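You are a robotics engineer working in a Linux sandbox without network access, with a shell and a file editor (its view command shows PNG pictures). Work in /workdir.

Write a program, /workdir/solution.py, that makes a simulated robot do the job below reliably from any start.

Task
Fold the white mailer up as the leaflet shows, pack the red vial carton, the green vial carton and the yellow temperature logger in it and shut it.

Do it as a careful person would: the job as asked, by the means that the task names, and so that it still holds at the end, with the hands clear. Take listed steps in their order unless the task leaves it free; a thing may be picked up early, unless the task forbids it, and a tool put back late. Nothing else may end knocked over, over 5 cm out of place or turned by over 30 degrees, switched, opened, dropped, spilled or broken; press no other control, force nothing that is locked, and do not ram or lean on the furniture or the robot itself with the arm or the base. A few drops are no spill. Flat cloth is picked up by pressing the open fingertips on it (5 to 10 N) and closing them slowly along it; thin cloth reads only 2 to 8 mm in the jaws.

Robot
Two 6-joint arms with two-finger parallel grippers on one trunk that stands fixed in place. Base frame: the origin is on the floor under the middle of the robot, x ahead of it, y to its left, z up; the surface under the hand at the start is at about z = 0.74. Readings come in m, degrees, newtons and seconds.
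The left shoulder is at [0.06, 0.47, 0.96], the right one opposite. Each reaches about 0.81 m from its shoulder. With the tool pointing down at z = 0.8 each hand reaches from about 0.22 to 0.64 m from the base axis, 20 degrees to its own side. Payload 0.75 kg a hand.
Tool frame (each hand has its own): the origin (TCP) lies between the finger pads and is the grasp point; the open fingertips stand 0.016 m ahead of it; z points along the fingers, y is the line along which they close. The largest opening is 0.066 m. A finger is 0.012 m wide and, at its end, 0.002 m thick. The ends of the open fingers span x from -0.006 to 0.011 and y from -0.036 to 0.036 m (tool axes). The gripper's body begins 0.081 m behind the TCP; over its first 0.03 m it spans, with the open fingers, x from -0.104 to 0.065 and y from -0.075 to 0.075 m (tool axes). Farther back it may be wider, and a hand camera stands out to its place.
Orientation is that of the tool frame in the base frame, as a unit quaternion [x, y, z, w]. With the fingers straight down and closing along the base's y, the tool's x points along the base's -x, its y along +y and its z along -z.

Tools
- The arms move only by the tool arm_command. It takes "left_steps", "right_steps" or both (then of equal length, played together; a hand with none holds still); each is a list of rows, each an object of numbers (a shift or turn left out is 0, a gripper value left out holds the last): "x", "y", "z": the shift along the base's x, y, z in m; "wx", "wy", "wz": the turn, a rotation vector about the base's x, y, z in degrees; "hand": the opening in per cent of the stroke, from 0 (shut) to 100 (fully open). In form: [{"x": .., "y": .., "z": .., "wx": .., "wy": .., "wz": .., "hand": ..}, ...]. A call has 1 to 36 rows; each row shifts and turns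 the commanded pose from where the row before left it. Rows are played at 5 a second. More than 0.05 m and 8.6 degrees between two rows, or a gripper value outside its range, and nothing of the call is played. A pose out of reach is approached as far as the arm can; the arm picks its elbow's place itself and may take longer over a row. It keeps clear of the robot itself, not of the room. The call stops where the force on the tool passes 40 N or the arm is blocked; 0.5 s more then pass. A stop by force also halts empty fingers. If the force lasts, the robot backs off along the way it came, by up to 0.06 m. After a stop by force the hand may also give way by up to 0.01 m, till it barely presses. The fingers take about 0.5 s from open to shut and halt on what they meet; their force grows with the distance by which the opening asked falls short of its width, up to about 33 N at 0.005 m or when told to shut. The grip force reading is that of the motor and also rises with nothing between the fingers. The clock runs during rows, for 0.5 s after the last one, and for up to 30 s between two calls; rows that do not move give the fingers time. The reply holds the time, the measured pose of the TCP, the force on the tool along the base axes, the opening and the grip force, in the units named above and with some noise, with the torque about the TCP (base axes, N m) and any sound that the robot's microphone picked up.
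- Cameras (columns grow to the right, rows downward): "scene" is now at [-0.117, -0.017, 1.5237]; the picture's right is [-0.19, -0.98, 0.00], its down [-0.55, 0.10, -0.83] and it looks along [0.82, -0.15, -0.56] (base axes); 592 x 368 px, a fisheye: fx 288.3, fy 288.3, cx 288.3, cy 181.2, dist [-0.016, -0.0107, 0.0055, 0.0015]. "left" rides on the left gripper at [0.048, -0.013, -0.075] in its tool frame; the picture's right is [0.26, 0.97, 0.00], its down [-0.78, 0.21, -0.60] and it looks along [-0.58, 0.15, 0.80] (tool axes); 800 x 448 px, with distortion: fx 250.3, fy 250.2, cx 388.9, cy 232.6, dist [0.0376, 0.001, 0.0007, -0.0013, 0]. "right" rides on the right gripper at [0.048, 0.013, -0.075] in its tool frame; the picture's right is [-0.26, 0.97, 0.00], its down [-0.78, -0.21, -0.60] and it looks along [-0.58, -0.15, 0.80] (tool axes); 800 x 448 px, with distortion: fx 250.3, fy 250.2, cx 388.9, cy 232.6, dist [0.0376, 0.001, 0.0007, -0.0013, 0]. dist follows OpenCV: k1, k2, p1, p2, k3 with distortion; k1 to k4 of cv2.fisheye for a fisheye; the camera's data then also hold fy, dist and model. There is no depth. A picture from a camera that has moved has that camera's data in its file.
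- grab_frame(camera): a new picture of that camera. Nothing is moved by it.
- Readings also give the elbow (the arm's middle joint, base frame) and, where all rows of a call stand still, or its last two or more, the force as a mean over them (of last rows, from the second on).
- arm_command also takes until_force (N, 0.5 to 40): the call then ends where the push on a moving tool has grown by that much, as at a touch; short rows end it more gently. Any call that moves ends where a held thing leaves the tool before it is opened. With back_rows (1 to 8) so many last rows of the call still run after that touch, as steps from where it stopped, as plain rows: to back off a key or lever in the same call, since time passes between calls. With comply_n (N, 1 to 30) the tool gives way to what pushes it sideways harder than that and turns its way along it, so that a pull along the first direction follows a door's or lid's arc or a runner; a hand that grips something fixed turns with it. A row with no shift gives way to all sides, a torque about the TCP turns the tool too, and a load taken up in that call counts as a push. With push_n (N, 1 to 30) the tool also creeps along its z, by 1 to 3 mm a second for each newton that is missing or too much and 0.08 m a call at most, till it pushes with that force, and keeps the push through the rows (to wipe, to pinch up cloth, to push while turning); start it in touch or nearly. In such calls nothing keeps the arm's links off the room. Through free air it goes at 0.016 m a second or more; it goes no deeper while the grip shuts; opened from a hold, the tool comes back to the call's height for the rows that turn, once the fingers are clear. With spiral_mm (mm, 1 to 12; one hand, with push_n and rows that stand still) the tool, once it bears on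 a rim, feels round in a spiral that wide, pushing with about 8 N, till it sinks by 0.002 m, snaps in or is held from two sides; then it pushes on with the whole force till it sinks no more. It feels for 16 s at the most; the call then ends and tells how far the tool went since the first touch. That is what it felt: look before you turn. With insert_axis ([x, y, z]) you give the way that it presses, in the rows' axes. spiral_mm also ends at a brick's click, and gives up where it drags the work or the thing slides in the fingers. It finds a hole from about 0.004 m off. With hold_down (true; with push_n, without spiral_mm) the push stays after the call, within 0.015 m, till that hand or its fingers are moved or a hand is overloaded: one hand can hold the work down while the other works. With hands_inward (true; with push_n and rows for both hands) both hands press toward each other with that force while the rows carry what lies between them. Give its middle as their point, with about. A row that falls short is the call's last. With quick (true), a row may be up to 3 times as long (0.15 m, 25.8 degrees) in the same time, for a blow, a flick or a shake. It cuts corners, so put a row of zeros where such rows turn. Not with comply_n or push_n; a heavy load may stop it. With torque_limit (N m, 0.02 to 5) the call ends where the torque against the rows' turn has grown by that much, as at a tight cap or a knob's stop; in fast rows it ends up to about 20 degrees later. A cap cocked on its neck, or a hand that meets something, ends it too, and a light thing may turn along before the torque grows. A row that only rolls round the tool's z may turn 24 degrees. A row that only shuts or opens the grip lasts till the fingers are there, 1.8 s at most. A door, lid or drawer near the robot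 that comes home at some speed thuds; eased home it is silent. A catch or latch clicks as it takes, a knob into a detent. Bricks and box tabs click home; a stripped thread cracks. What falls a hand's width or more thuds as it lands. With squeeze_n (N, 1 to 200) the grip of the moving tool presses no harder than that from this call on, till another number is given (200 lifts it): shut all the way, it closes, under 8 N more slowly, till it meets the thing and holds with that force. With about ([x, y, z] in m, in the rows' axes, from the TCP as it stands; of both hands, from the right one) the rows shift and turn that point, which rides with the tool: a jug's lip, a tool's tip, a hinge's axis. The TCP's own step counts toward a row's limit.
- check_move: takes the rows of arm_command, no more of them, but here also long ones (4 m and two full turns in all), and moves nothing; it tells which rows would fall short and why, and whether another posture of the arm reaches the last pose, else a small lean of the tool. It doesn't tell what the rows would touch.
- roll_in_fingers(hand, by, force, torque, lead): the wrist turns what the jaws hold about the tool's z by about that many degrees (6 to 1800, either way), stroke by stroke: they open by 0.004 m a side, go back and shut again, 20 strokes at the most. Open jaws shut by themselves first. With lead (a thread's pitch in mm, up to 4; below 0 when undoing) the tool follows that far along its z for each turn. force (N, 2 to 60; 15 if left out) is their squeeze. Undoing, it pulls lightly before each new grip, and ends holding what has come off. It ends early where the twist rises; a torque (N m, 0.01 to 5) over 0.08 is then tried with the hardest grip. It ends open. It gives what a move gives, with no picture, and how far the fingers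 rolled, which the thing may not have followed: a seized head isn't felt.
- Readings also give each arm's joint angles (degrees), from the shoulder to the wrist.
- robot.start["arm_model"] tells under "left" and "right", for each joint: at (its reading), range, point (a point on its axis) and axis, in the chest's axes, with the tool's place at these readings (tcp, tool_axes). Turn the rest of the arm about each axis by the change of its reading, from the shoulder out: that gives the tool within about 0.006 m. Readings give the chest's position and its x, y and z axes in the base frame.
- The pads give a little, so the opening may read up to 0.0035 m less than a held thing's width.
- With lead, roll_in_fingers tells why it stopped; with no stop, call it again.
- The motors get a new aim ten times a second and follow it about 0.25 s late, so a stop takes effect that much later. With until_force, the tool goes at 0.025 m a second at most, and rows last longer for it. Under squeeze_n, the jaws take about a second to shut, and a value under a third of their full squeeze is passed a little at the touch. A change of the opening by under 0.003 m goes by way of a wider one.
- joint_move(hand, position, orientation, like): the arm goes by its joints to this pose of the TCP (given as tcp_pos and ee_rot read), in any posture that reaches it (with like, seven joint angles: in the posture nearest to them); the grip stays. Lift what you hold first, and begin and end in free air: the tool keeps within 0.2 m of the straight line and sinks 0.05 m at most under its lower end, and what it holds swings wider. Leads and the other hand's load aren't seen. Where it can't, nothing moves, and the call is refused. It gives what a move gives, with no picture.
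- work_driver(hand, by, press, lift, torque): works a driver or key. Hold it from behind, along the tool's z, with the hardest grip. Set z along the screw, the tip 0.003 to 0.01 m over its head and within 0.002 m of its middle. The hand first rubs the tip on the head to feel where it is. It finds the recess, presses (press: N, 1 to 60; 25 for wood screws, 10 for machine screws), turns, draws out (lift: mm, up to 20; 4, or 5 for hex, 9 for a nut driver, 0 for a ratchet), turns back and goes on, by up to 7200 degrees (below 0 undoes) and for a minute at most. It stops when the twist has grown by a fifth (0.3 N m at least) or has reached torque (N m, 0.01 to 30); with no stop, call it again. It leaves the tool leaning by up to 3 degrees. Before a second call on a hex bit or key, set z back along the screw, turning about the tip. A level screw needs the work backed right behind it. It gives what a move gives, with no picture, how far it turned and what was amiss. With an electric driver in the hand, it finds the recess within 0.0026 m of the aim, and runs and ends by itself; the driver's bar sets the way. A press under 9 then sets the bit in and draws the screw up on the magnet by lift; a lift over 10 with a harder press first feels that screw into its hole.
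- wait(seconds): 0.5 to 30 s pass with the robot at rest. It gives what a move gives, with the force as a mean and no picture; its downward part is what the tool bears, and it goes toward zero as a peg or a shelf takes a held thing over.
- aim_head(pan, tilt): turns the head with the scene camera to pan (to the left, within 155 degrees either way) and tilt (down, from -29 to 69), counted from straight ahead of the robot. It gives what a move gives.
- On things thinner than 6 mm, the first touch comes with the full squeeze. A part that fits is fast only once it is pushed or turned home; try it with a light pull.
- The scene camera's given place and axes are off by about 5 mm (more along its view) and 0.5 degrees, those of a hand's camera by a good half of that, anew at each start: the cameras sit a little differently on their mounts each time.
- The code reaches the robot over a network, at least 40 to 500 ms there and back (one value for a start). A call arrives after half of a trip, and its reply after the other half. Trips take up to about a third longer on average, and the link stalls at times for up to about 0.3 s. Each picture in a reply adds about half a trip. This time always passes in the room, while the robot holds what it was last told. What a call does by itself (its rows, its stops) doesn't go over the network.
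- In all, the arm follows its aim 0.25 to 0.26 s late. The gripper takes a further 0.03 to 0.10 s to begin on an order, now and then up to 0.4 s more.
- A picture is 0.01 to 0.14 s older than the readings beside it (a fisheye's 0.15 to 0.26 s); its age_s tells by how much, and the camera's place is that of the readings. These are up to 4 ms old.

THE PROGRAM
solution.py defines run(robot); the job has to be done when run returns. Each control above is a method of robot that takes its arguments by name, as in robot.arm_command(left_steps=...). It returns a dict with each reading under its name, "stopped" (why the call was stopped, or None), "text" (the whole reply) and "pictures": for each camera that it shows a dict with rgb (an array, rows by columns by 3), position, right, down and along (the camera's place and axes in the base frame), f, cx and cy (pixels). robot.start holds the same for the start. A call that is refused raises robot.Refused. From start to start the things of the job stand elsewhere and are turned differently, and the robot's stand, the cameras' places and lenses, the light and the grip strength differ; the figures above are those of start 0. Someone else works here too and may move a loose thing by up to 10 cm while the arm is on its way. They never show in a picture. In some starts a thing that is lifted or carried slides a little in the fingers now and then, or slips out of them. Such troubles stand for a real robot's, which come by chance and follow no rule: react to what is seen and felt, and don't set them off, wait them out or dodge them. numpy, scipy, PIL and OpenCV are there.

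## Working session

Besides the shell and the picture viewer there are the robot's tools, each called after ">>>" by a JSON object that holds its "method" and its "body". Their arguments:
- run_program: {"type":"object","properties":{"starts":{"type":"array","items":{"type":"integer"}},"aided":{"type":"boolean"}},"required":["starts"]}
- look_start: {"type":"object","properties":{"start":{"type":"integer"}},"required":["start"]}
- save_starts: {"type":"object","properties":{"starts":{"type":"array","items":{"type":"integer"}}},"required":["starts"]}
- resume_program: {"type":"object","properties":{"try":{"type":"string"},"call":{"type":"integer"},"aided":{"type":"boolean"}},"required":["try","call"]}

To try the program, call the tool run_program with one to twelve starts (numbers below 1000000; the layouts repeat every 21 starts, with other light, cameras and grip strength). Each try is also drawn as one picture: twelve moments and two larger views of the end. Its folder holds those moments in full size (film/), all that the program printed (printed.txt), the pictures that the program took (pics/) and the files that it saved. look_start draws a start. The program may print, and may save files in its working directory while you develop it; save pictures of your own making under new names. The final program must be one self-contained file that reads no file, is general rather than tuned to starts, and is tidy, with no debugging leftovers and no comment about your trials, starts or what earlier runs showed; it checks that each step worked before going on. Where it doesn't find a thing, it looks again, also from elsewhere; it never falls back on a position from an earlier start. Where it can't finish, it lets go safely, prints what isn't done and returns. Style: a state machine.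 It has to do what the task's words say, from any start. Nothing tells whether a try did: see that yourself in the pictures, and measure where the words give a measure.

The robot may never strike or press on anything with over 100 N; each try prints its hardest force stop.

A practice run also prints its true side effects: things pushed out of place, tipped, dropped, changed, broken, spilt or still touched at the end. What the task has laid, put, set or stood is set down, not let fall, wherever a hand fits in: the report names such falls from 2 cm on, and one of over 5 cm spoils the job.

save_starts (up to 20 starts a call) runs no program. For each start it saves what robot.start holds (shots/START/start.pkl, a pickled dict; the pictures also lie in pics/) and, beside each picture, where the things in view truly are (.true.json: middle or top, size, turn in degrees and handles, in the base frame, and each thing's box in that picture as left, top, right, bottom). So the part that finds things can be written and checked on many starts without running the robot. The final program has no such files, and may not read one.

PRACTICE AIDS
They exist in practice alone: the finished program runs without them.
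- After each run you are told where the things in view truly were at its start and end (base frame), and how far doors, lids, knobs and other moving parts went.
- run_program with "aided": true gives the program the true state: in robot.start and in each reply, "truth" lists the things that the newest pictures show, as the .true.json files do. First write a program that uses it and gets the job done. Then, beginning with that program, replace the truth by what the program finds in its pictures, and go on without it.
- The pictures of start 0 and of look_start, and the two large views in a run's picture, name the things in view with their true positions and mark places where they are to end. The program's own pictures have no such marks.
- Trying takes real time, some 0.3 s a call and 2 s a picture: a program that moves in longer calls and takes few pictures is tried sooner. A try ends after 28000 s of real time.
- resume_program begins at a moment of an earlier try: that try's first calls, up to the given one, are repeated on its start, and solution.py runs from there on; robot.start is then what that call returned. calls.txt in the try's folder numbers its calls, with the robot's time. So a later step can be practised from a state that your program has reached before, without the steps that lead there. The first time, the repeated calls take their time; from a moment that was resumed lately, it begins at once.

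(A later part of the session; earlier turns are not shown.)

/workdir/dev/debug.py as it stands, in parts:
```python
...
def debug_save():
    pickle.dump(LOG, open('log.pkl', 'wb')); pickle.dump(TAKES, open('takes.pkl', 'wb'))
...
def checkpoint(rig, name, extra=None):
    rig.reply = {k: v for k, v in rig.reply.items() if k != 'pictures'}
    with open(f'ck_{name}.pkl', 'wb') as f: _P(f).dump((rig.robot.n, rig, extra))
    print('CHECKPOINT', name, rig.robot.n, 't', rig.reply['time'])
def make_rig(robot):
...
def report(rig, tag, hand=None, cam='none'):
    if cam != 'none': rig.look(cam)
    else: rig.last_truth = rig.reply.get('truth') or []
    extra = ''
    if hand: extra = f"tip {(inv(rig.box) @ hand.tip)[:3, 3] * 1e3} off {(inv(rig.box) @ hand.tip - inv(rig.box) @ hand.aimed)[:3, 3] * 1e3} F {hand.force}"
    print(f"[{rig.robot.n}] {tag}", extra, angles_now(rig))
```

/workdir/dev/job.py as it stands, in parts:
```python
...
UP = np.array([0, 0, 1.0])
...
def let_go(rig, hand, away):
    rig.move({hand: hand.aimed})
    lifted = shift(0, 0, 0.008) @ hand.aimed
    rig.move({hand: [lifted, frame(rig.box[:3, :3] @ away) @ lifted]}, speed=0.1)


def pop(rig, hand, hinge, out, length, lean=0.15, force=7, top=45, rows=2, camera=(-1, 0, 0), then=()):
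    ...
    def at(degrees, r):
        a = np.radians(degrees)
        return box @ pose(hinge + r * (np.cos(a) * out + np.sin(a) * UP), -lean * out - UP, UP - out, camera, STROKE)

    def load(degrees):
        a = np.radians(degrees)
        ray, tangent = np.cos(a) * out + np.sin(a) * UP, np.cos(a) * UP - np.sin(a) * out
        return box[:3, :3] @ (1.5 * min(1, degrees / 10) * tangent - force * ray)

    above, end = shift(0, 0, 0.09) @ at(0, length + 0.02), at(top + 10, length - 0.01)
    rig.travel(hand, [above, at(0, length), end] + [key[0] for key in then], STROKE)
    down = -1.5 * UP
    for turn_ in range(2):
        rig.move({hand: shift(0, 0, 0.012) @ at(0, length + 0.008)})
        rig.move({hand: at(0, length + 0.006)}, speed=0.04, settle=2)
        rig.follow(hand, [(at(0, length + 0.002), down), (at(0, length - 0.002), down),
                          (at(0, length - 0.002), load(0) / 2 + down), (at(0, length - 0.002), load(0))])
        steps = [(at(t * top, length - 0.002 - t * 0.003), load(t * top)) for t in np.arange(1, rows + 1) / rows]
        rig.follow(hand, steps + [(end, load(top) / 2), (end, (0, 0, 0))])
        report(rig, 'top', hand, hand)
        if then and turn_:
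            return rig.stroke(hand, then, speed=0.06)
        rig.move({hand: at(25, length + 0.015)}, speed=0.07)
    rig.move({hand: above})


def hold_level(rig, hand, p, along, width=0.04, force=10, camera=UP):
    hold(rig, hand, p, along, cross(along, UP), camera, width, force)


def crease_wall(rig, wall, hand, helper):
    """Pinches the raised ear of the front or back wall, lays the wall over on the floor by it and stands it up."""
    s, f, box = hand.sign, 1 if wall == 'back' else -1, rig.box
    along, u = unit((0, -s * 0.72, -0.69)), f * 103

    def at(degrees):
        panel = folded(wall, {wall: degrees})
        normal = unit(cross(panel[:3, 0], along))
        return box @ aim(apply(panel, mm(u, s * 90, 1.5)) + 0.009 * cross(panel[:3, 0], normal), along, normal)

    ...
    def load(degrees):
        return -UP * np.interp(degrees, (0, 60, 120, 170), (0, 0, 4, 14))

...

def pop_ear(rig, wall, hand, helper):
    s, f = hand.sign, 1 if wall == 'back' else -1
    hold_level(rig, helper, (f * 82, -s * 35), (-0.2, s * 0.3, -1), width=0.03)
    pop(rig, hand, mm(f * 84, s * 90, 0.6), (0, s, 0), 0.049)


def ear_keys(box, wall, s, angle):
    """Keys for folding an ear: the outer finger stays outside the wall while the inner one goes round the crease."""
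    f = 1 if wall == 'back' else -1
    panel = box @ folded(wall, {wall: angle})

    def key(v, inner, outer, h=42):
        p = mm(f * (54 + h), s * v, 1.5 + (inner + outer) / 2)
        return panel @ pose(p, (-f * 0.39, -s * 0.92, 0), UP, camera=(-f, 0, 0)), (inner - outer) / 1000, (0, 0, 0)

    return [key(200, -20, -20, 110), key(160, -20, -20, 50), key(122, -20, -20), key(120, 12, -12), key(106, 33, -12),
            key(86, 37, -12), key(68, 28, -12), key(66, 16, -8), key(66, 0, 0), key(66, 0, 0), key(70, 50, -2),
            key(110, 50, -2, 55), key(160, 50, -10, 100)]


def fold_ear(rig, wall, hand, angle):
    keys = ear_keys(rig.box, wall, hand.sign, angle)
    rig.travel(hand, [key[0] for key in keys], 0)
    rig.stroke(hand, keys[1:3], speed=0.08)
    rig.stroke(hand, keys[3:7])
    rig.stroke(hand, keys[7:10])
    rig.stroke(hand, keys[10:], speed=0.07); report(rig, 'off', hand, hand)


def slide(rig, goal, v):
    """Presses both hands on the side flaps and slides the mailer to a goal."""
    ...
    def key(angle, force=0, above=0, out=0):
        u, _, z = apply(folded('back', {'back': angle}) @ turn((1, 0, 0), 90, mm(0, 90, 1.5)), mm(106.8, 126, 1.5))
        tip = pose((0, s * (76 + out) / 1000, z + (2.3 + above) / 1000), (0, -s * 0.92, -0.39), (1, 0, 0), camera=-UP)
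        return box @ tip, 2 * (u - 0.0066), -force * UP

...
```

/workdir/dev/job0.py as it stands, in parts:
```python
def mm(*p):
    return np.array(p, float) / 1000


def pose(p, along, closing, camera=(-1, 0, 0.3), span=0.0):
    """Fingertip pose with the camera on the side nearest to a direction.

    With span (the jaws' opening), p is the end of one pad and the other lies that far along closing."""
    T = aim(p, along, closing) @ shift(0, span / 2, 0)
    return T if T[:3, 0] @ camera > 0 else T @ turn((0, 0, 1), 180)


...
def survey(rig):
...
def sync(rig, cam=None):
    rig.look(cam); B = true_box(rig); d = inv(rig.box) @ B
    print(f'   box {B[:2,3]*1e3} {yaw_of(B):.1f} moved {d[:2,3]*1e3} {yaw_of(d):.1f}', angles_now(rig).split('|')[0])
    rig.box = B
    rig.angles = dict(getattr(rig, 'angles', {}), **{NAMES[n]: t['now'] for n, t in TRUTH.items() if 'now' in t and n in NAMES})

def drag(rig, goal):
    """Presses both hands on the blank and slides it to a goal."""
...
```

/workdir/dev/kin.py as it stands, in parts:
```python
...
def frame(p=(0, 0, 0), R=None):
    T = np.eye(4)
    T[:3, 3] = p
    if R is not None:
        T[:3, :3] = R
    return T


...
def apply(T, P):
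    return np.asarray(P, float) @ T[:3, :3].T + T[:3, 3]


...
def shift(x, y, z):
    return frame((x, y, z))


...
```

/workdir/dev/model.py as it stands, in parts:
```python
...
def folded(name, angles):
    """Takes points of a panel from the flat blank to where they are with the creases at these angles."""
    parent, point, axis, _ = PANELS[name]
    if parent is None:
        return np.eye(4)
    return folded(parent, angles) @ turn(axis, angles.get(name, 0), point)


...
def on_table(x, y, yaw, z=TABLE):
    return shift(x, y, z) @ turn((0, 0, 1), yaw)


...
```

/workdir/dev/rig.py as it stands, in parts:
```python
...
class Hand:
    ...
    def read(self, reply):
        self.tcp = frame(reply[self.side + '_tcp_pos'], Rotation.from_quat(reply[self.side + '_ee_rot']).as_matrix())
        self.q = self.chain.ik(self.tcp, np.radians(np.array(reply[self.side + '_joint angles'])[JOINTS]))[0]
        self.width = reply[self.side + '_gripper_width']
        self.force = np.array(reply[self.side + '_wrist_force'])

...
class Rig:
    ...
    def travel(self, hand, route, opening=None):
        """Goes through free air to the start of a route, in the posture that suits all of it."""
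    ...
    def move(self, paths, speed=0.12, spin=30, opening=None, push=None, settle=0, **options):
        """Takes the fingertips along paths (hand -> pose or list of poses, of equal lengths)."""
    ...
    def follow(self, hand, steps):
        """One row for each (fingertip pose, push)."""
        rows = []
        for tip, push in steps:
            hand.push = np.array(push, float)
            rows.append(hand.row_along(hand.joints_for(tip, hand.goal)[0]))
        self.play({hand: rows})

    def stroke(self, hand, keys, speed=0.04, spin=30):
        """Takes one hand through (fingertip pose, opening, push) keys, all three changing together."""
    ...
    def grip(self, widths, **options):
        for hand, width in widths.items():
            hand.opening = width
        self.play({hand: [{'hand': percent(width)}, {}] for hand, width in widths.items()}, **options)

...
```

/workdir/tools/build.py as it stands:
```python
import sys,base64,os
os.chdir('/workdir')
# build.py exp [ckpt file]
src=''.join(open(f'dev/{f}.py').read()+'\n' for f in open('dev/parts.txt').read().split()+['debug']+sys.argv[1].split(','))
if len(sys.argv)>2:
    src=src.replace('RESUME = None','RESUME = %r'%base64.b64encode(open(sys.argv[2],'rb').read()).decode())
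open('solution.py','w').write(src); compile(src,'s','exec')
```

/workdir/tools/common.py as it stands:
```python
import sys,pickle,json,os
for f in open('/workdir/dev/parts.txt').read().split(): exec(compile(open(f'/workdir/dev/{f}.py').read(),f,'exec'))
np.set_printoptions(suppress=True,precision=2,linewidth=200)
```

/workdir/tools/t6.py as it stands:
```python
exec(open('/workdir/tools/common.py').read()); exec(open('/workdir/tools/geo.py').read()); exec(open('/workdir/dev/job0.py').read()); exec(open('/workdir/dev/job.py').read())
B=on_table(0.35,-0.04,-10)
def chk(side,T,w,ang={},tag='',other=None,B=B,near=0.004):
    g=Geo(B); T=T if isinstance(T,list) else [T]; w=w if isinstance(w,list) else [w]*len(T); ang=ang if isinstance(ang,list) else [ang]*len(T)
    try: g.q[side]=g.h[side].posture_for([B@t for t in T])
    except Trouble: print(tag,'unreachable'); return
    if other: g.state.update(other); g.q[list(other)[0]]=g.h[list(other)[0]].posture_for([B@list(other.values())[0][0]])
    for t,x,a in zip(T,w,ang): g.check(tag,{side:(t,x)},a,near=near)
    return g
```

>>> {"method": "resume_program", "body": {"try": "047_start0", "call": 129, "aided": true}}

```text
start 0: the program ran to its end; ended at 186 s after 12 calls; force stops 0; side effects: none; picture: runs/048_start0/film.png
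truly, at the start (base frame, m): white mailer middle [0.323, -0.028, 0.741], turned -106.0 degrees; red vial carton middle [0.319, 0.277, 0.756], turned -115.0 degrees; white mailer inside top [0.327, -0.029, 0.743], turned -106.0 degrees; green vial carton middle [0.436, 0.258, 0.756], turned -93.0 degrees; yellow temperature logger middle [0.35, -0.436, 0.749], turned -130.0 degrees; white mailer left wall top middle [0.367, 0.126, 0.741], turned to 0.0 degrees (shut 90.0, open 0.0); white mailer left outer wall middle [0.358, 0.092, 0.741], turned to -0.0 degrees (shut 90.0, open 0.0); white mailer left front ear middle [0.274, 0.105, 0.741], turned to -0.0 degrees (shut 90.0, open 0.0); white mailer left inner wall middle [0.377, 0.159, 0.741], turned to 0.0 degrees (shut 90.0, open 0.0); white mailer right back ear middle [0.372, -0.16, 0.741], turned to 0.0 degrees (shut 90.0, open 0.0); white mailer right outer wall middle [0.288, -0.148, 0.741], turned to -0.0 degrees (shut 90.0, open 0.0); white mailer right wall top middle [0.278, -0.181, 0.741], turned to 0.0 degrees (shut 90.0, open 0.0); white mailer left back ear middle [0.435, 0.058, 0.741], turned to 0.0 degrees (shut 90.0, open 0.0); white mailer right inner wall middle [0.269, -0.214, 0.741], turned to 0.0 degrees (shut 90.0, open 0.0); white mailer back wall middle [0.405, -0.051, 0.741], turned to -0.0 degrees (shut 90.0, open 0.0); white mailer front wall middle [0.241, -0.004, 0.741], turned to 0.0 degrees (shut 90.0, open 0.0)
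truly, at the end (base frame, m): white mailer middle [0.361, -0.038, 0.741], turned -98.0 degrees; red vial carton middle [0.319, 0.277, 0.756], turned -115.0 degrees; white mailer inside top [0.365, -0.038, 0.743], turned -98.0 degrees; green vial carton middle [0.436, 0.258, 0.756], turned -93.0 degrees; yellow temperature logger middle [0.35, -0.436, 0.749], turned -130.0 degrees; white mailer left inner wall middle [0.387, 0.155, 0.742], turned to -0.0 degrees (shut 90.0, open 0.0); white mailer left wall top middle [0.382, 0.121, 0.742], turned to -0.1 degrees (shut 90.0, open 0.0); white mailer left front ear middle [0.31, 0.079, 0.773], turned to -38.8 degrees (shut 90.0, open 0.0); white mailer left outer wall middle [0.378, 0.086, 0.742], turned to 0.1 degrees (shut 90.0, open 0.0); white mailer left lid wing middle [0.455, 0.056, 0.854], turned to 0.2 degrees (shut 90.0, open 0.0); white mailer left back ear middle [0.441, 0.066, 0.77], turned to -10.8 degrees (shut 90.0, open 0.0); white mailer tuck flap middle [0.459, -0.051, 0.932], turned to -0.6 degrees (shut 90.0, open 0.0); white mailer lid middle [0.44, -0.049, 0.854], turned to 0.2 degrees (shut 90.0, open 0.0); white mailer front wall middle [0.31, -0.031, 0.773], turned to 96.0 degrees (shut 90.0, open 0.0); white mailer right lid wing middle [0.42, -0.151, 0.855], turned to 14.9 degrees (shut 90.0, open 0.0); white mailer right front ear middle [0.281, -0.136, 0.773], turned to -39.0 degrees (shut 90.0, open 0.0)
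truly, parts that move: white mailer left wall top turns from 90 (shut) to 0 (open) degrees: 0 at the start, -0.1 to 0 on the way, -0.1 at the end; white mailer left outer wall turns from 90 (shut) to 0 (open) degrees: -0 at the start, -0 to 5.4 on the way, 0.1 at the end; white mailer left front ear turns from 90 (shut) to 0 (open) degrees: -0 at the start, -77.7 to -0 on the way, -38.8 at the end; white mailer left inner wall turns from 90 (shut) to 0 (open) degrees: 0 at the start, 0 to 0 on the way, -0 at the end; white mailer right back ear turns from 90 (shut) to 0 (open) degrees: 0 at the start, -10.9 to 0 on the way, -10.8 at the end; white mailer right outer wall turns from 90 (shut) to 0 (open) degrees: -0 at the start, -2.7 to 0.5 on the way, 0.1 at the end; white mailer right wall top turns from 90 (shut) to 0 (open) degrees: 0 at the start, 0 to 1.8 on the way, 1.2 at the end; white mailer left back ear turns from 90 (shut) to 0 (open) degrees: 0 at the start, -10.8 to 0 on the way, -10.8 at the end
[133] press 161 tip [ -5.8 -22.5  17.6] off [-4.3 -2.5 -3.5] F [-5.6 -3.4 29.3] front=163 back=79 Rfront ear=-78 Lfront ear=-78 Rback ear=-11 | box 352 -35 0 -10 t0
[136] free tip [-36.7 -21.8  78.7] off [-0.4 -1.8 -6. ] F [ 0.1 -0.7 -6.8] front=96 Rfront ear=-39 Lfront ear=-39 back=77 Lback ear=-11 | box 361 -38 0 -8 t0
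[138] waited tip [-36.8 -20.9  81.6] off [-0.5 -0.9 -3. ] F [ 3.4  7.1 -4.4] front=96 Rfront ear=-39 Lfront ear=-39 back=77 Lback ear=-11 | box 361 -38 0 -8 t0
   box [360.9 -37.6] -7.7 moved [12.3 -0.3] 3.6 Lfront ear=-39 Lback ear=-11 front=96 Rwing=15 Rfront ear=-39 
{'front wall': 96.0, 'back wall': 76.6, 'right front ear': -39.0, 'left inner wall': -0.0, 'left wall top': -0.1, 'right outer wall': 0.1, 'left front ear': -38.8, 'left lid wing': 0.2, 'right back ear': -10.8, 'left outer wall': 0.1, 'lid': 0.2, 'left back ear': -10.8, 'tuck flap': -0.6, 'right lid wing': 14.9}
```

```bash
cd /workdir; for r in 022 027 033 036 039 046; do echo == $r; awk '/^def run/{p=1} p' runs/${r}_start0/solution.py; done; cat runs/046_start0/printed.txt | cut -c1-220; cat runs/036_start0/printed.txt | cut -c1-220
```

```text
== 022
def run(robot):
  try:
    rig,_=make_rig(robot); L,R=rig.left,rig.right
    for h in (L,R): h.push=np.zeros(3)
    drag(rig,on_table(0.35,-0.04,-10))
    rig.move({h:shift(0,h.sign*0.08,0.05)@h.aimed for h in (L,R)})
    sync(rig)
    checkpoint(rig,'drag')
    hold(rig,L,(70,35),(0.1,-0.6,-0.82))
    lift_edge(rig,R,mm(84,-90,0.6),(0,-1,0),0.049); sync(rig,R)
    let_go(rig,L,0.03); hold(rig,L,(0,35),(0.35,-0.45,-0.82)); sync(rig,R)
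    checkpoint(rig,'ear')
    B=rig.box
    def fork(p,roll,d=(0,.8,-.6)): return B@aim(p,d,(0,1,1))@turn((0,0,1),-roll)@shift(0,.033,0)
    rig.move({R:[fork(mm(86,-155,15),0),fork(mm(86,-148,4),0)]},speed=0.06,settle=1)
    rig.move({R:[fork(mm(86,-128,4),0),fork(mm(90,-105,9),0),fork(mm(96,-92,13),0)]},speed=0.03); sync(rig,R); print(fing(rig,R))
    st=lambda th: fork(apply(folded('back',{'back':th}),mm(103,-74,-2)),np.interp(th,(30,100),(0,50)))
    rig.move({R:st(22)},speed=0.03); sync(rig,R)
    a=22
    for th in (50,80,115,140,160,175,130,80):
        rig.move({R:[st(t) for t in np.linspace(a,th,5)[1:]]},speed=0.04); a=th; print(th,fing(rig,R),R.force); sync(rig,R)
        if th==115:
            checkpoint(rig,'up'); rig.move({L:L.aimed}); rig.move({L:shift(-0.03,0.17,0.1)@L.aimed}); sync(rig,L)
    rig.move({R:R.aimed@shift(0,0,-0.1)}); sync(rig); sync(rig,R)
    checkpoint(rig,'back')
  finally: debug_save()

== 027
def run(robot):
  try:
    rig,_=make_rig(robot); L,R=rig.left,rig.right
    hold(rig,R,(80,-35),(0.0,0.3,-1),(1,0,0),UP)
    pop(rig,L,mm(84,90,0.6),(0,1,0),0.049); sync(rig,L)
    checkpoint(rig,'ear')
    lift_back_wall(rig,L,R)
    checkpoint(rig,'up')
    let_go(rig,R,mm(0,-190,30)); sync(rig,R); press_back_wall(rig,R,L); checkpoint(rig,"back")
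  finally: debug_save()

== 033
def run(robot):
  try:
    rig,_=make_rig(robot); L,R=rig.left,rig.right
    al=(-0.3,0.55,-0.78)
    crease_wall(rig,'back',L,R,((-32,-126),al,cross(al,UP),UP,0.02))
    let_go(rig,R,mm(0,-60,110)); sync(rig,L); sync(rig)
    checkpoint(rig,'back')
  finally: debug_save()

== 036
def run(robot):
  try:
    rig,_=make_rig(robot); L,R=rig.left,rig.right
    pop_ear(rig,'front',L,R); sync(rig,L)
    crease_wall(rig,'front',L,R)
    let_go(rig,R,mm(0,-40,90)); sync(rig,L); sync(rig)
    checkpoint(rig,'front')
    slide(rig,on_table(0.39,-0.04,0),140); sync(rig)
    hold(rig,R,(-8,-18),(0,0,-1),(0,1,0),(1,0,0),0.055,13); sync(rig)
    checkpoint(rig,'slid')
    fold_ear(rig,'front',L,78); sync(rig,L)
    fold_ear(rig,'back',L,78); sync(rig,L)
    checkpoint(rig,'lears')
  finally: debug_save()

== 039
def run(robot):
  try:
    rig,_=make_rig(robot); L,R=rig.left,rig.right
    rig.angles={'front':73,'back':76,'left front ear':91,'left back ear':91}
    let_go(rig,R,mm(-10,-30,110)); rig.park(R)
    hold(rig,L,(-14,18),(0,0,-1),(0,1,0),(1,0,0),0.055,13); report(rig,'held',L)
    fold_ear(rig,'front',R,77); sync(rig,R)
    fold_ear(rig,'back',R,77); sync(rig,R)
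    let_go(rig,L,mm(-10,0,90))
    hold(rig,L,(-14,39),(0,-0.25,-1),(1,0,0),UP,0.025,15); sync(rig); report(rig,'held',L)
    checkpoint(rig,'ears')
    roll_side(rig,R); sync(rig)
    checkpoint(rig,'rolled')
  finally: debug_save()

== 046
def run(robot):
  try:
    rig,_=make_rig(robot); L,R=rig.left,rig.right
    rig.angles={'back':78}
    pop_ear(rig,'front',L,R); sync(rig,L)
    crease_wall(rig,'front',L,R)
    let_go(rig,R,mm(0,-40,90)); sync(rig,L); sync(rig)
    checkpoint(rig,'front')
  finally: debug_save()

[88] top tip [-85.5  95.2  25.5] off [ -1.5  15.5 -12. ] F [-4.4 20.9  4.9] Lfront ear=26 back=79 Lback ear=-10 Rback ear=-11 | box 344 -37 1 -12 t0
[94] top tip [-85.8  81.2  33. ] off [-1.8  1.5 -4.5] F [-3.   6.3  1.7] Lfront ear=50 back=79 Lback ear=-10 Rback ear=-11 | box 344 -37 1 -12 t0
   box [343.7 -37.2] -11.7 moved [ 0.2 -2.5] 0.2 Lfront ear=22 back=79 Rback ear=-11 
[105] pinched 0.0018 [ 45.   34.6 122.6  98.3  39.9 -58.5] tip [-103.    94.9    9.9] off [ 0.  -1.6  2.2] F [-1.6 -1.6  7.3] Lfront ear=40 back=79 Rback ear=-11 Lback ear=-10 | box 344 -37 1 -12 t0
[113] 132 w 0.0024 tip [-22.4  96.7  46.2] off [ 2.4 -0.8  5.1] F [-0.3 -3.1 15.7] Lfront ear=-32 Rback ear=-11 Lback ear=-10 front=125 | box 346 -37 1 -13 t0
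[115] 159 w 0.0029 tip [-8.4 94.8 33.5] off [ 2.  -1.9  8.8] F [-10.1   4.9  30.4] Lfront ear=-39 Rfront ear=-18 Rback ear=-11 Lback ear=-10 front=147 | box 346 -37 1 -12 t0
CHECKPOINT laid 115 t 159.6
[124] press 148 tip [ -9.  -31.1  26.7] off [-1.7 -1.1 -5.8] F [-2.  -0.9  7.8] Lfront ear=-43 front=153 Rfront ear=-48 Lback ear=-10 back=80 Rback ear=-11 | box 349 -35 1 -10 t1
[126] pinch 148 tip [-6.9 96.  30. ] off [ 3.9 -0.8  4.6] F [  8.  -12.2  13.6] Lfront ear=-42 front=152 Rfront ear=-47 Lback ear=-10 back=80 Rback ear=-11 | box 349 -35 0 -10 t0
[128] press 155 tip [ -9.1 -31.1  25. ] off [-5.2 -1.1 -1.5] F [-7.3 -6.5 21.5] Lfront ear=-42 front=153 Rfront ear=-46 Lback ear=-10 back=80 Rback ear=-11 | box 349 -35 0 -10 t0
[130] pinch 155 tip [-6.4 95.9 29. ] off [ 1.9 -0.7  8.9] F [-11.5   5.5  30.5] Lfront ear=-46 front=154 Rfront ear=-50 Lback ear=-10 back=80 Rback ear=-11 | box 350 -35 0 -10 t0
[132] press 162 tip [ -7.6 -30.3  22.6] off [-6.4 -0.3  2.3] F [-8.8 -4.7 31.1] Lfront ear=-48 front=155 Rfront ear=-54 Lback ear=-10 back=80 Rback ear=-11 | box 350 -34 0 -10 t0
<133> stopped in row 2 (left hand): the force on the tool passed its limit at 40 N (the readings are from after the stop); the commanded pose is now the measured one
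Traceback (most recent call last):
  File "solution.py", line 1175, in run
    crease_wall(rig,'front',L,R)
    ~~~~~~~~~~~^^^^^^^^^^^^^^^^^
  File "solution.py", line 1063, in crease_wall
    rig.follow(hand, [(at(min(a + 10, 175)), load(159))] * 2); report(rig, f'pinch {a}', hand, hand)
    ~~~~~~~~~~^^^^^^^^^^^^^^^^^^^^^^^^^^^^^^^^^^^^^^^^^^^^^^^
  File "solution.py", line 689, in follow
    self.play({hand: rows})
    ~~~~~~~~~^^^^^^^^^^^^^^
  File "solution.py", line 642, in play
    raise Trouble(f'the arm was stopped ({why})')
<run_path>.Trouble: the arm was stopped (stopped in row 2 (left hand): the force on the tool passed its limit at 40 N (the readings are from after the stop); the commanded pose is now the measured one)
   box [343.4 -37.6] -11.8 moved [ 0.  -2.9] 0.1 Lfront ear=21 back=78 Rback ear=-11 
[106] pinched 0.002 [ 45.2  34.6 122.7  98.6  39.7 -58.6] tip [-103.1   94.9   10.1] off [-0.1 -1.6  2.4] F [-2.4  0.1  9.7] Lfront ear=42 back=78 Rback ear=-11 Lback ear=-10 | box 343 -38 0 -12 t0
[114] 132 w 0.0024 tip [-18.4  96.7  48.1] off [ 6.5 -0.9  6.9] F [-2.  -0.3 17. ] Lfront ear=-33 Router=-3 Rback ear=-11 Lback ear=-10 front=124 | box 349 -39 2 -13 t1
[116] 159 w 0.0025 tip [-6.3 95.  35. ] off [ 4.1 -1.7 10.3] F [-9.1  4.7 31.6] Lfront ear=-40 Router=-3 Rfront ear=-17 Rback ear=-11 Lback ear=-10 front=147 | box 347 -38 2 -13 t1
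   box [344.  -35.6] -11.4 moved [0.2 2.1] 0.4 Rwing=14 Rback ear=-11 Lfront ear=-8 Rfront ear=-8 
   box [344.  -35.6] -11.4 moved [0. 0.] -0.0 Rwing=14 Rback ear=-11 Lfront ear=-8 Rfront ear=-8 
CHECKPOINT front 123 t 170.8
   box [389.8 -37.9] -2.1 moved [-0.2  2.1] -2.1 Rwing=14 Lfront ear=-8 Rback ear=-11 Rfront ear=-8 Lback ear=-10 
   box [390.6 -37. ] -1.6 moved [0.7 0.9] 0.5 front=77 back=75 Lfront ear=-8 Lback ear=-10 Rfront ear=-8 Rback ear=-11 
CHECKPOINT slid 140 t 193.9
[146] swept tip [-53.8  69.   41.9] off [ 1.1  1.  -2.3] F [-5.2  7.8  6.3] Lfront ear=126 front=81 back=75 Rfront ear=-8 Lback ear=-10 Rback ear=-11 | box 390 -37 0 -2 t0
[148] flat 0.0041 tip [-60.3  67.   40.9] off [ 2.4  1.  -1.7] F [2.3 0.3 1.8] Lfront ear=172 front=78 back=75 Rfront ear=-8 Rback ear=-11 Lback ear=-10 | box 390 -37 0 -2 t0
[150] off tip [-56.3 150.1  89.9] off [ 1.2  0.1 -2.9] F [ 5.2 -4.3 -8.3] front=73 back=75 Lfront ear=91 Rfront ear=-8 Rback ear=-11 | box 390 -37 0 -2 t0
   box [390.4 -37.1] -1.6 moved [-0.2 -0.1] -0.0 front=73 back=75 Lfront ear=91 Rfront ear=-8 Rback ear=-11 
[156] swept tip [54.2 70.3 40.5] off [-0.7  2.3 -3.8] F [-7.8  7.5  5.8] Lback ear=120 front=73 back=77 Lfront ear=91 Rfront ear=-8 Rback ear=-11 | box 390 -37 0 -2 t0
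[158] flat 0.005 tip [61.8 68.2 39.3] off [-0.9  2.2 -3.3] F [-9.3  5.9  6.1] Lback ear=172 front=73 back=79 Lfront ear=91 Rfront ear=-8 Rback ear=-11 | box 390 -37 0 -2 t0
[160] off tip [ 55.5 151.2  87.1] off [-2.   1.2 -5.7] F [10.4 -4.6 -8.3] front=73 back=76 Lback ear=91 Lfront ear=91 Rfront ear=-8 Rback ear=-11 | box 390 -37 0 -2 t0
   box [390.2 -37. ] -1.5 moved [-0.2  0.1] 0.2 front=73 back=76 Lback ear=91 Lfront ear=91 Rfront ear=-8 Rback ear=-11 
CHECKPOINT lears 161 t 224.1
```

```bash
cd /workdir; cat > tools/t7.py <<'E'
exec(open('/workdir/tools/t6.py').read())
B=on_table(0.335,-0.04,-10)
wall,f,s='back',1,1
for lean,cam in ((-0.3,(-1,0,0)),(-0.15,(-1,0,0)),(-0.3,(1,0,0))):
  top=lambda a,up=0: pose(apply(folded(wall,{wall:a}),mm(f*110,-s*20,-up)),(lean,s*0.15,-1),(0,1,0),camera=cam)
  A=[147,147,162,140,120,105]
  chk('right',[shift(0,0,0.06)@top(147)]+[top(a) for a in A[1:]]+[shift(0.04,0,0.02)@top(100)],0.02,[{wall:a} for a in A+[95]],f'{lean} {cam}',B=B)
E
python3 tools/t7.py
```

```text
-0.3 (-1, 0, 0) R q[47 37 78 20 68 51]
-0.3 (-1, 0, 0) R q[47 43 80 21 61 48] [back:f-0 -13] [lid:f-0 1]
-0.3 (-1, 0, 0) R q[48 44 81 22 59 47] [back:f-0 -13] [lid:f-0 1]
-0.3 (-1, 0, 0) R q[47 43 79 21 62 48] [back:f-0 -13] [lid:f-0 -0]
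-0.3 (-1, 0, 0) R q[46 43 76 20 65 47] [back:f-0 -10] [lid:f-0 -3]
-0.3 (-1, 0, 0) R q[44 44 73 20 67 47] [back:f-0 -9] [lid:f-0 -11] [tuck:cam -7]
-0.3 (-1, 0, 0) R q[41 48 62 19 76 46]
-0.15 (-1, 0, 0) R q[50 33 83 13 61 55]
-0.15 (-1, 0, 0) R q[50 39 85 15 53 52] [back:f-0 -13] [lid:f-0 -0]
-0.15 (-1, 0, 0) R q[51 40 87 15 51 52] [back:f-0 -13] [lid:f-0 1]
-0.15 (-1, 0, 0) R q[50 39 85 14 54 52] [back:f-0 -11] [lid:f-0 -1]
-0.15 (-1, 0, 0) R q[48 39 82 14 57 52] [back:f-0 -9] [lid:f-0 -7]
-0.15 (-1, 0, 0) R q[47 40 79 14 59 51] [back:f-0 -9] [lid:f-1 -27] [tuck:cam -26]
-0.15 (-1, 0, 0) R q[43 43 69 13 67 49] [tuck:cam -19]
-0.3 (1, 0, 0) R q[  48   36   79   20   68 -129]
-0.3 (1, 0, 0) R q[  48   42   81   21   60 -132] [back:f+0 -12] [lid:f+0 0]
-0.3 (1, 0, 0) R q[  49   43   83   22   58 -132] [back:f+0 -13] [lid:f+0 1]
-0.3 (1, 0, 0) R q[  48   42   81   21   61 -132] [back:f+0 -12] [lid:f+0 -1]
-0.3 (1, 0, 0) R q[  46   42   77   20   64 -132] [back:f+0 -10] [lid:f+0 -7] [tuck:dummy -19]
-0.3 (1, 0, 0) R q[  45   43   75   20   67 -133] [back:f+0 -9] [lid:f+1 -24] [tuck:dummy -27]
-0.3 (1, 0, 0) R q[  41   46   63   19   75 -133] [tuck:dummy -26]
```

```bash
cd /workdir; python3 - <<'E'
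s=open('dev/job.py').read()
old=s[s.index("    def load(degrees):\n        return -UP * np.interp"):s.index("def pop_ear")]
new='''    def load(degrees):
        return -UP * np.interp(degrees, (0, 60, 120, 170), (0, 0, 4, 12))

    rig.follow(hand, [(at(a), load(a)) for a in range(6, 151, 6)]); report(rig, f'laid w {hand.width}', hand, None)
    rig.angles[wall] = 142
    let_go(rig, helper, mm(0, -s * 20, 90)); sync(rig)
    press_wall(rig, wall, helper, hand)


def press_wall(rig, wall, hand, holder):
    """Presses a wall that the other hand has laid over down toward the floor, and lets it rise."""
    s, f, box = hand.sign, 1 if wall == 'back' else -1, rig.box
    along = (-0.3 * (wall == 'back'), -s * 0.15, -1)

    def on(degrees, off=0):
        return box @ pose(apply(folded(wall, {wall: degrees}), mm(f * 108, s * 15, -off)), along, (0, 1, 0), (-f, 0, 0))

    away = frame(box[:3, :3] @ mm(f * 45, 0, 20)) @ on(100)
    rig.travel(hand, [shift(0, 0, 0.06) @ on(142), on(142), on(165), on(100), away], 0.02)
    rig.move({hand: on(142, 5)}, speed=0.06)
    rig.follow(hand, [(on(144), -4 * UP), (on(148), -10 * UP)]); report(rig, f'press', hand, None)
    rig.move({holder: holder.tip})
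    rig.grip({holder: 0.02})
    rig.move({holder: holder.aimed @ shift(0, 0, -0.1)}); report(rig, f'off', hand, holder)
    for a, force in ((153, 14), (157, 17), (160, 19)):
        rig.follow(hand, [(on(a), -force * UP)] * 2); report(rig, f'press {a}', hand, holder)
    rig.follow(hand, [(on(a), -max(0, a - 135) / 3 * UP) for a in range(155, 99, -8)])
    rig.move({hand: away}, speed=0.06)
    rig.angles[wall] = 92


'''
s=s.replace(old,new)
s=s.replace("return [key(200, -20, -20, 110), key(160, -20, -20, 50), key(122, -20, -20),","return [key(190, -52, -52, 110), key(160, -52, -52, 50), key(112, -52, -52), key(120, -20, -20),")
s=s.replace("""    rig.stroke(hand, keys[3:7])
    rig.stroke(hand, keys[7:10])
    rig.stroke(hand, keys[10:], speed=0.07)""","""    rig.stroke(hand, keys[3:8])
    rig.stroke(hand, keys[8:11])
    rig.stroke(hand, keys[11:], speed=0.07)""")
open('dev/job.py','w').write(s)
E
cat > dev/e4.py <<'E'
def run(robot):
  try:
    rig,_=make_rig(robot); L,R=rig.left,rig.right
    rig.angles={}
    survey(rig)
    checkpoint(rig,'survey')
    drag(rig,on_table(0.34,-0.04,-10))
    rig.move({h:shift(0,h.sign*0.08,0.05)@h.aimed for h in (L,R)})
    sync(rig)
    checkpoint(rig,'drag')
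    pop_ear(rig,'back',L,R); sync(rig,L)
    crease_wall(rig,'back',L,R); sync(rig,L); sync(rig)
    checkpoint(rig,'back')
    slide(rig,on_table(0.375,-0.04,-8),140); sync(rig)
    checkpoint(rig,'slid')
    pop_ear(rig,'front',L,R); sync(rig,L)
    crease_wall(rig,'front',L,R); sync(rig,L); sync(rig)
    checkpoint(rig,'front')
  finally: debug_save()
E
python3 tools/build.py job0,job,e4
```

```text
(no output)
```

>>> {"method": "run_program", "body": {"starts": [0], "aided": true}}

```text
start 0: the program crashed; ended at 134 s after 105 calls; force stops 0; side effects: none; picture: runs/049_start0/film.png
truly, at the start (base frame, m): white mailer middle [0.323, -0.028, 0.741], turned -106.0 degrees; red vial carton middle [0.319, 0.277, 0.756], turned -115.0 degrees; white mailer inside top [0.327, -0.029, 0.743], turned -106.0 degrees; green vial carton middle [0.436, 0.258, 0.756], turned -93.0 degrees; yellow temperature logger middle [0.35, -0.436, 0.749], turned -130.0 degrees; white mailer left wall top middle [0.367, 0.126, 0.741], turned to 0.0 degrees (shut 90.0, open 0.0); white mailer left outer wall middle [0.358, 0.092, 0.741], turned to -0.0 degrees (shut 90.0, open 0.0); white mailer left front ear middle [0.274, 0.105, 0.741], turned to -0.0 degrees (shut 90.0, open 0.0); white mailer left inner wall middle [0.377, 0.159, 0.741], turned to 0.0 degrees (shut 90.0, open 0.0); white mailer right back ear middle [0.372, -0.16, 0.741], turned to 0.0 degrees (shut 90.0, open 0.0); white mailer right outer wall middle [0.288, -0.148, 0.741], turned to -0.0 degrees (shut 90.0, open 0.0); white mailer right wall top middle [0.278, -0.181, 0.741], turned to 0.0 degrees (shut 90.0, open 0.0); white mailer left back ear middle [0.435, 0.058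, 0.741], turned to 0.0 degrees (shut 90.0, open 0.0); white mailer right inner wall middle [0.269, -0.214, 0.741], turned to 0.0 degrees (shut 90.0, open 0.0); white mailer back wall middle [0.405, -0.051, 0.741], turned to -0.0 degrees (shut 90.0, open 0.0); white mailer front wall middle [0.241, -0.004, 0.741], turned to 0.0 degrees (shut 90.0, open 0.0)
truly, at the end (base frame, m): white mailer middle [0.393, -0.035, 0.741], turned -93.0 degrees; red vial carton middle [0.319, 0.277, 0.756], turned -115.0 degrees; white mailer inside top [0.397, -0.035, 0.743], turned -93.0 degrees; green vial carton middle [0.436, 0.258, 0.756], turned -93.0 degrees; yellow temperature logger middle [0.35, -0.436, 0.749], turned -130.0 degrees; white mailer left lid wing middle [0.455, 0.067, 0.856], turned to 0.0 degrees (shut 90.0, open 0.0); white mailer left wall top middle [0.401, 0.125, 0.742], turned to 0.8 degrees (shut 90.0, open 0.0); white mailer left outer wall middle [0.399, 0.09, 0.742], turned to 0.0 degrees (shut 90.0, open 0.0); white mailer right lid wing middle [0.442, -0.143, 0.856], turned to 6.0 degrees (shut 90.0, open 0.0); white mailer right wall top middle [0.385, -0.195, 0.742], turned to 0.6 degrees (shut 90.0, open 0.0); white mailer right outer wall middle [0.386, -0.16, 0.741], turned to -0.0 degrees (shut 90.0, open 0.0); white mailer left inner wall middle [0.402, 0.159, 0.743], turned to 1.0 degrees (shut 90.0, open 0.0); white mailer right inner wall middle [0.383, -0.229, 0.742], turned to -0.0 degrees (shut 90.0, open 0.0); white mailer left back ear middle [0.471, 0.07, 0.769], turned to -37.0 degrees (shut 90.0, open 0.0); white mailer right front ear middle [0.303, -0.144, 0.742], turned to 1.2 degrees (shut 90.0, open 0.0); white mailer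 right back ear middle [0.457, -0.149, 0.769], turned to -28.6 degrees (shut 90.0, open 0.0)
truly, parts that move: white mailer left wall top turns from 90 (shut) to 0 (open) degrees: 0 at the start, -0.1 to 4.9 on the way, 0.8 at the end; white mailer left outer wall turns from 90 (shut) to 0 (open) degrees: -0 at the start, -10.5 to 2.2 on the way, 0 at the end; white mailer left front ear turns from 90 (shut) to 0 (open) degrees: -0 at the start, -0 to 1.8 on the way, 1 at the end; white mailer left inner wall turns from 90 (shut) to 0 (open) degrees: 0 at the start, -0.1 to 2.9 on the way, 1 at the end; white mailer right back ear turns from 90 (shut) to 0 (open) degrees: 0 at the start, -76.3 to 0.2 on the way, -28.6 at the end; white mailer right outer wall turns from 90 (shut) to 0 (open) degrees: -0 at the start, -2.3 to 2.8 on the way, -0 at the end; white mailer right wall top turns from 90 (shut) to 0 (open) degrees: 0 at the start, 0 to 1.7 on the way, 0.6 at the end; white mailer left back ear turns from 90 (shut) to 0 (open) degrees: 0 at the start, -76.3 to 49.2 on the way, -37 at the end
| box 335 -42 1 -12 t0
[68] laid w 0.0033 tip [21.7 99.5 31.9] off [7.3 2.6 0.9] F [10.9 -6.9 17.9] Lback ear=-36 Rback ear=-9 | box 331 -40 1 -10 t0
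   box [328.2 -37.9] -11.3 moved [-7.4  2.3] 0.6 Lback ear=-39 Rback ear=-29 back=149 
[76] press tip [ 11.8 -19.5  25.4] off [ 2.8 -4.4 -6. ] F [ 8.4  6.4 19.1] Lback ear=-39 back=151 Rback ear=-37 | box 325 -36 0 -13 t0
[80] off tip [  9.  -19.   23.4] off [ 0.  -3.9 -8. ] F [ 3.1  3.9 13.8] back=154 Rback ear=-49 Lback ear=-49 | box 323 -35 0 -12 t0
[82] press 153 tip [  8.1 -18.9  21.3] off [ 1.5 -3.9 -6.1] F [ 2.8  4.1 21.8] back=157 lid=-4 Rback ear=-57 Lback ear=-57 | box 323 -35 0 -12 t0
[84] press 157 tip [  6.3 -18.8  17.2] off [ 1.4 -3.8 -6.8] F [ 4.3  9.  24.4] back=161 lid=-9 Rback ear=-72 Lback ear=-72 | box 323 -35 0 -12 t0
[86] press 160 tip [  6.1 -19.   16. ] off [ 2.3 -4.  -5.4] F [ 4.6  9.8 28.8] back=162 lid=-11 Rback ear=-76 Lback ear=-76 | box 323 -35 0 -12 t0
   box [321.2 -33.9] -12.5 moved [-7.7  2.5] -1.1 back=97 Lback ear=-38 Rback ear=-38 
   box [321.2 -33.9] -12.5 moved [0. 0.] 0.0 back=97 Lback ear=-38 Rback ear=-38 
CHECKPOINT back 90 t 112.7
   box [392.8 -35. ] -2.9 moved [16.9  7.4] 5.1 Rwing=6 Lback ear=-37 Rback ear=-29 
CHECKPOINT slid 105 t 134.2
Traceback (most recent call last):
  File "solution.py", line 1195, in run
    pop_ear(rig,'front',L,R); sync(rig,L)
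    ~~~~~~~^^^^^^^^^^^^^^^^^
  File "solution.py", line 1083, in pop_ear
    hold_level(rig, helper, (f * 82, -s * 35), (-0.2, s * 0.3, -1), width=0.03)
    ~~~~~~~~~~^^^^^^^^^^^^^^^^^^^^^^^^^^^^^^^^^^^^^^^^^^^^^^^^^^^^^^^^^^^^^^^^^
  File "solution.py", line 1022, in hold_level
    hold(rig, hand, p, along, cross(along, UP), camera, width, force)
    ~~~~^^^^^^^^^^^^^^^^^^^^^^^^^^^^^^^^^^^^^^^^^^^^^^^^^^^^^^^^^^^^^
  File "solution.py", line 980, in hold
    rig.travel(hand, [off, at(40), at(5)], width)
    ~~~~~~~~~~^^^^^^^^^^^^^^^^^^^^^^^^^^^^^^^^^^^
  File "solution.py", line 626, in travel
    self.go(hand, q)
    ~~~~~~~^^^^^^^^^
  File "solution.py", line 615, in go
    for q in self.way_to(hand, goal):
             ~~~~~~~~~~~^^^^^^^^^^^^
  File "solution.py", line 612, in way_to
    raise Trouble(f'the {hand.side} hand finds no free way')
<run_path>.Trouble: the right hand finds no free way
```

```bash
cd /workdir; cut -c1-200 runs/049_start0/printed.txt
```

```text
blank [340. -24. 740.] -14.999999999999998
left True 0.12747845568039984 [322.1 -26.1 740.1] -17.76940504820734
left True 0.2572850219916154 [326.6 -29.4 740.2] -16.990227181988693
left True 0.32213827205786577 [326.3 -28.7 739.9] -16.857146017435863
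right True 0.3413940141306524 [321.7 -30.1 739.9] -17.415407426716047
right True 0.3856584662661128 [322.9 -30.  739.8] -17.250434579930637
right True 0.40495347650167124 [324.6 -30.8 739.2] -16.997545301262935
CHECKPOINT survey 18 t 25.4
short [array([ 0.6,  0.4, -2.5]), array([-2. ,  2.6, -1.5])] [array([-5.5,  9.5,  6.5]), array([-9.4, -3.8,  7. ])]
   box [334.7 -35.8] -12.1 moved [-6.   3.2] -2.1  
CHECKPOINT drag 27 t 35.8
[41] top tip [80.3 80.5 33.2] off [-3.7  0.7 -4.2] F [-13.   14.    1.7] Lback ear=10 | box 335 -41 1 -12 t0
[49] top tip [80.  79.7 31.6] off [-4.  -0.1 -5.9] F [-9.5 10.9  1.1] Lback ear=48 | box 335 -42 1 -12 t0
   box [335.  -41.6] -11.9 moved [ 1.6 -5.7] 0.1 Lback ear=22 
[60] pinched 0.002 [  33.5   55.1   73.  -120.3  -48.6  160.7] tip [103.6  94.9   7.8] off [ 0.6 -1.6  0.1] F [-1.8  1.1  7.6] Lback ear=42 | box 335 -42 1 -12 t0
[68] laid w 0.0033 tip [21.7 99.5 31.9] off [7.3 2.6 0.9] F [10.9 -6.9 17.9] Lback ear=-36 Rback ear=-9 | box 331 -40 1 -10 t0
   box [328.2 -37.9] -11.3 moved [-7.4  2.3] 0.6 Lback ear=-39 Rback ear=-29 back=149 
[76] press tip [ 11.8 -19.5  25.4] off [ 2.8 -4.4 -6. ] F [ 8.4  6.4 19.1] Lback ear=-39 back=151 Rback ear=-37 | box 325 -36 0 -13 t0
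[80] off tip [  9.  -19.   23.4] off [ 0.  -3.9 -8. ] F [ 3.1  3.9 13.8] back=154 Rback ear=-49 Lback ear=-49 | box 323 -35 0 -12 t0
[82] press 153 tip [  8.1 -18.9  21.3] off [ 1.5 -3.9 -6.1] F [ 2.8  4.1 21.8] back=157 lid=-4 Rback ear=-57 Lback ear=-57 | box 323 -35 0 -12 t0
[84] press 157 tip [  6.3 -18.8  17.2] off [ 1.4 -3.8 -6.8] F [ 4.3  9.  24.4] back=161 lid=-9 Rback ear=-72 Lback ear=-72 | box 323 -35 0 -12 t0
[86] press 160 tip [  6.1 -19.   16. ] off [ 2.3 -4.  -5.4] F [ 4.6  9.8 28.8] back=162 lid=-11 Rback ear=-76 Lback ear=-76 | box 323 -35 0 -12 t0
   box [321.2 -33.9] -12.5 moved [-7.7  2.5] -1.1 back=97 Lback ear=-38 Rback ear=-38 
   box [321.2 -33.9] -12.5 moved [0. 0.] 0.0 back=97 Lback ear=-38 Rback ear=-38 
CHECKPOINT back 90 t 112.7
   box [392.8 -35. ] -2.9 moved [16.9  7.4] 5.1 Rwing=6 Lback ear=-37 Rback ear=-29 
CHECKPOINT slid 105 t 134.2
Traceback (most recent call last):
  File "solution.py", line 1195, in run
    pop_ear(rig,'front',L,R); sync(rig,L)
    ~~~~~~~^^^^^^^^^^^^^^^^^
  File "solution.py", line 1083, in pop_ear
    hold_level(rig, helper, (f * 82, -s * 35), (-0.2, s * 0.3, -1), width=0.03)
    ~~~~~~~~~~^^^^^^^^^^^^^^^^^^^^^^^^^^^^^^^^^^^^^^^^^^^^^^^^^^^^^^^^^^^^^^^^^
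  File "solution.py", line 1022, in hold_level
    hold(rig, hand, p, along, cross(along, UP), camera, width, force)
    ~~~~^^^^^^^^^^^^^^^^^^^^^^^^^^^^^^^^^^^^^^^^^^^^^^^^^^^^^^^^^^^^^
  File "solution.py", line 980, in hold
    rig.travel(hand, [off, at(40), at(5)], width)
    ~~~~~~~~~~^^^^^^^^^^^^^^^^^^^^^^^^^^^^^^^^^^^
  File "solution.py", line 626, in travel
    self.go(hand, q)
    ~~~~~~~^^^^^^^^^
  File "solution.py", line 615, in go
    for q in self.way_to(hand, goal):
             ~~~~~~~~~~~^^^^^^^^^^^^
  File "solution.py", line 612, in way_to
    raise Trouble(f'the {hand.side} hand finds no free way')
<run_path>.Trouble: the right hand finds no free way
```

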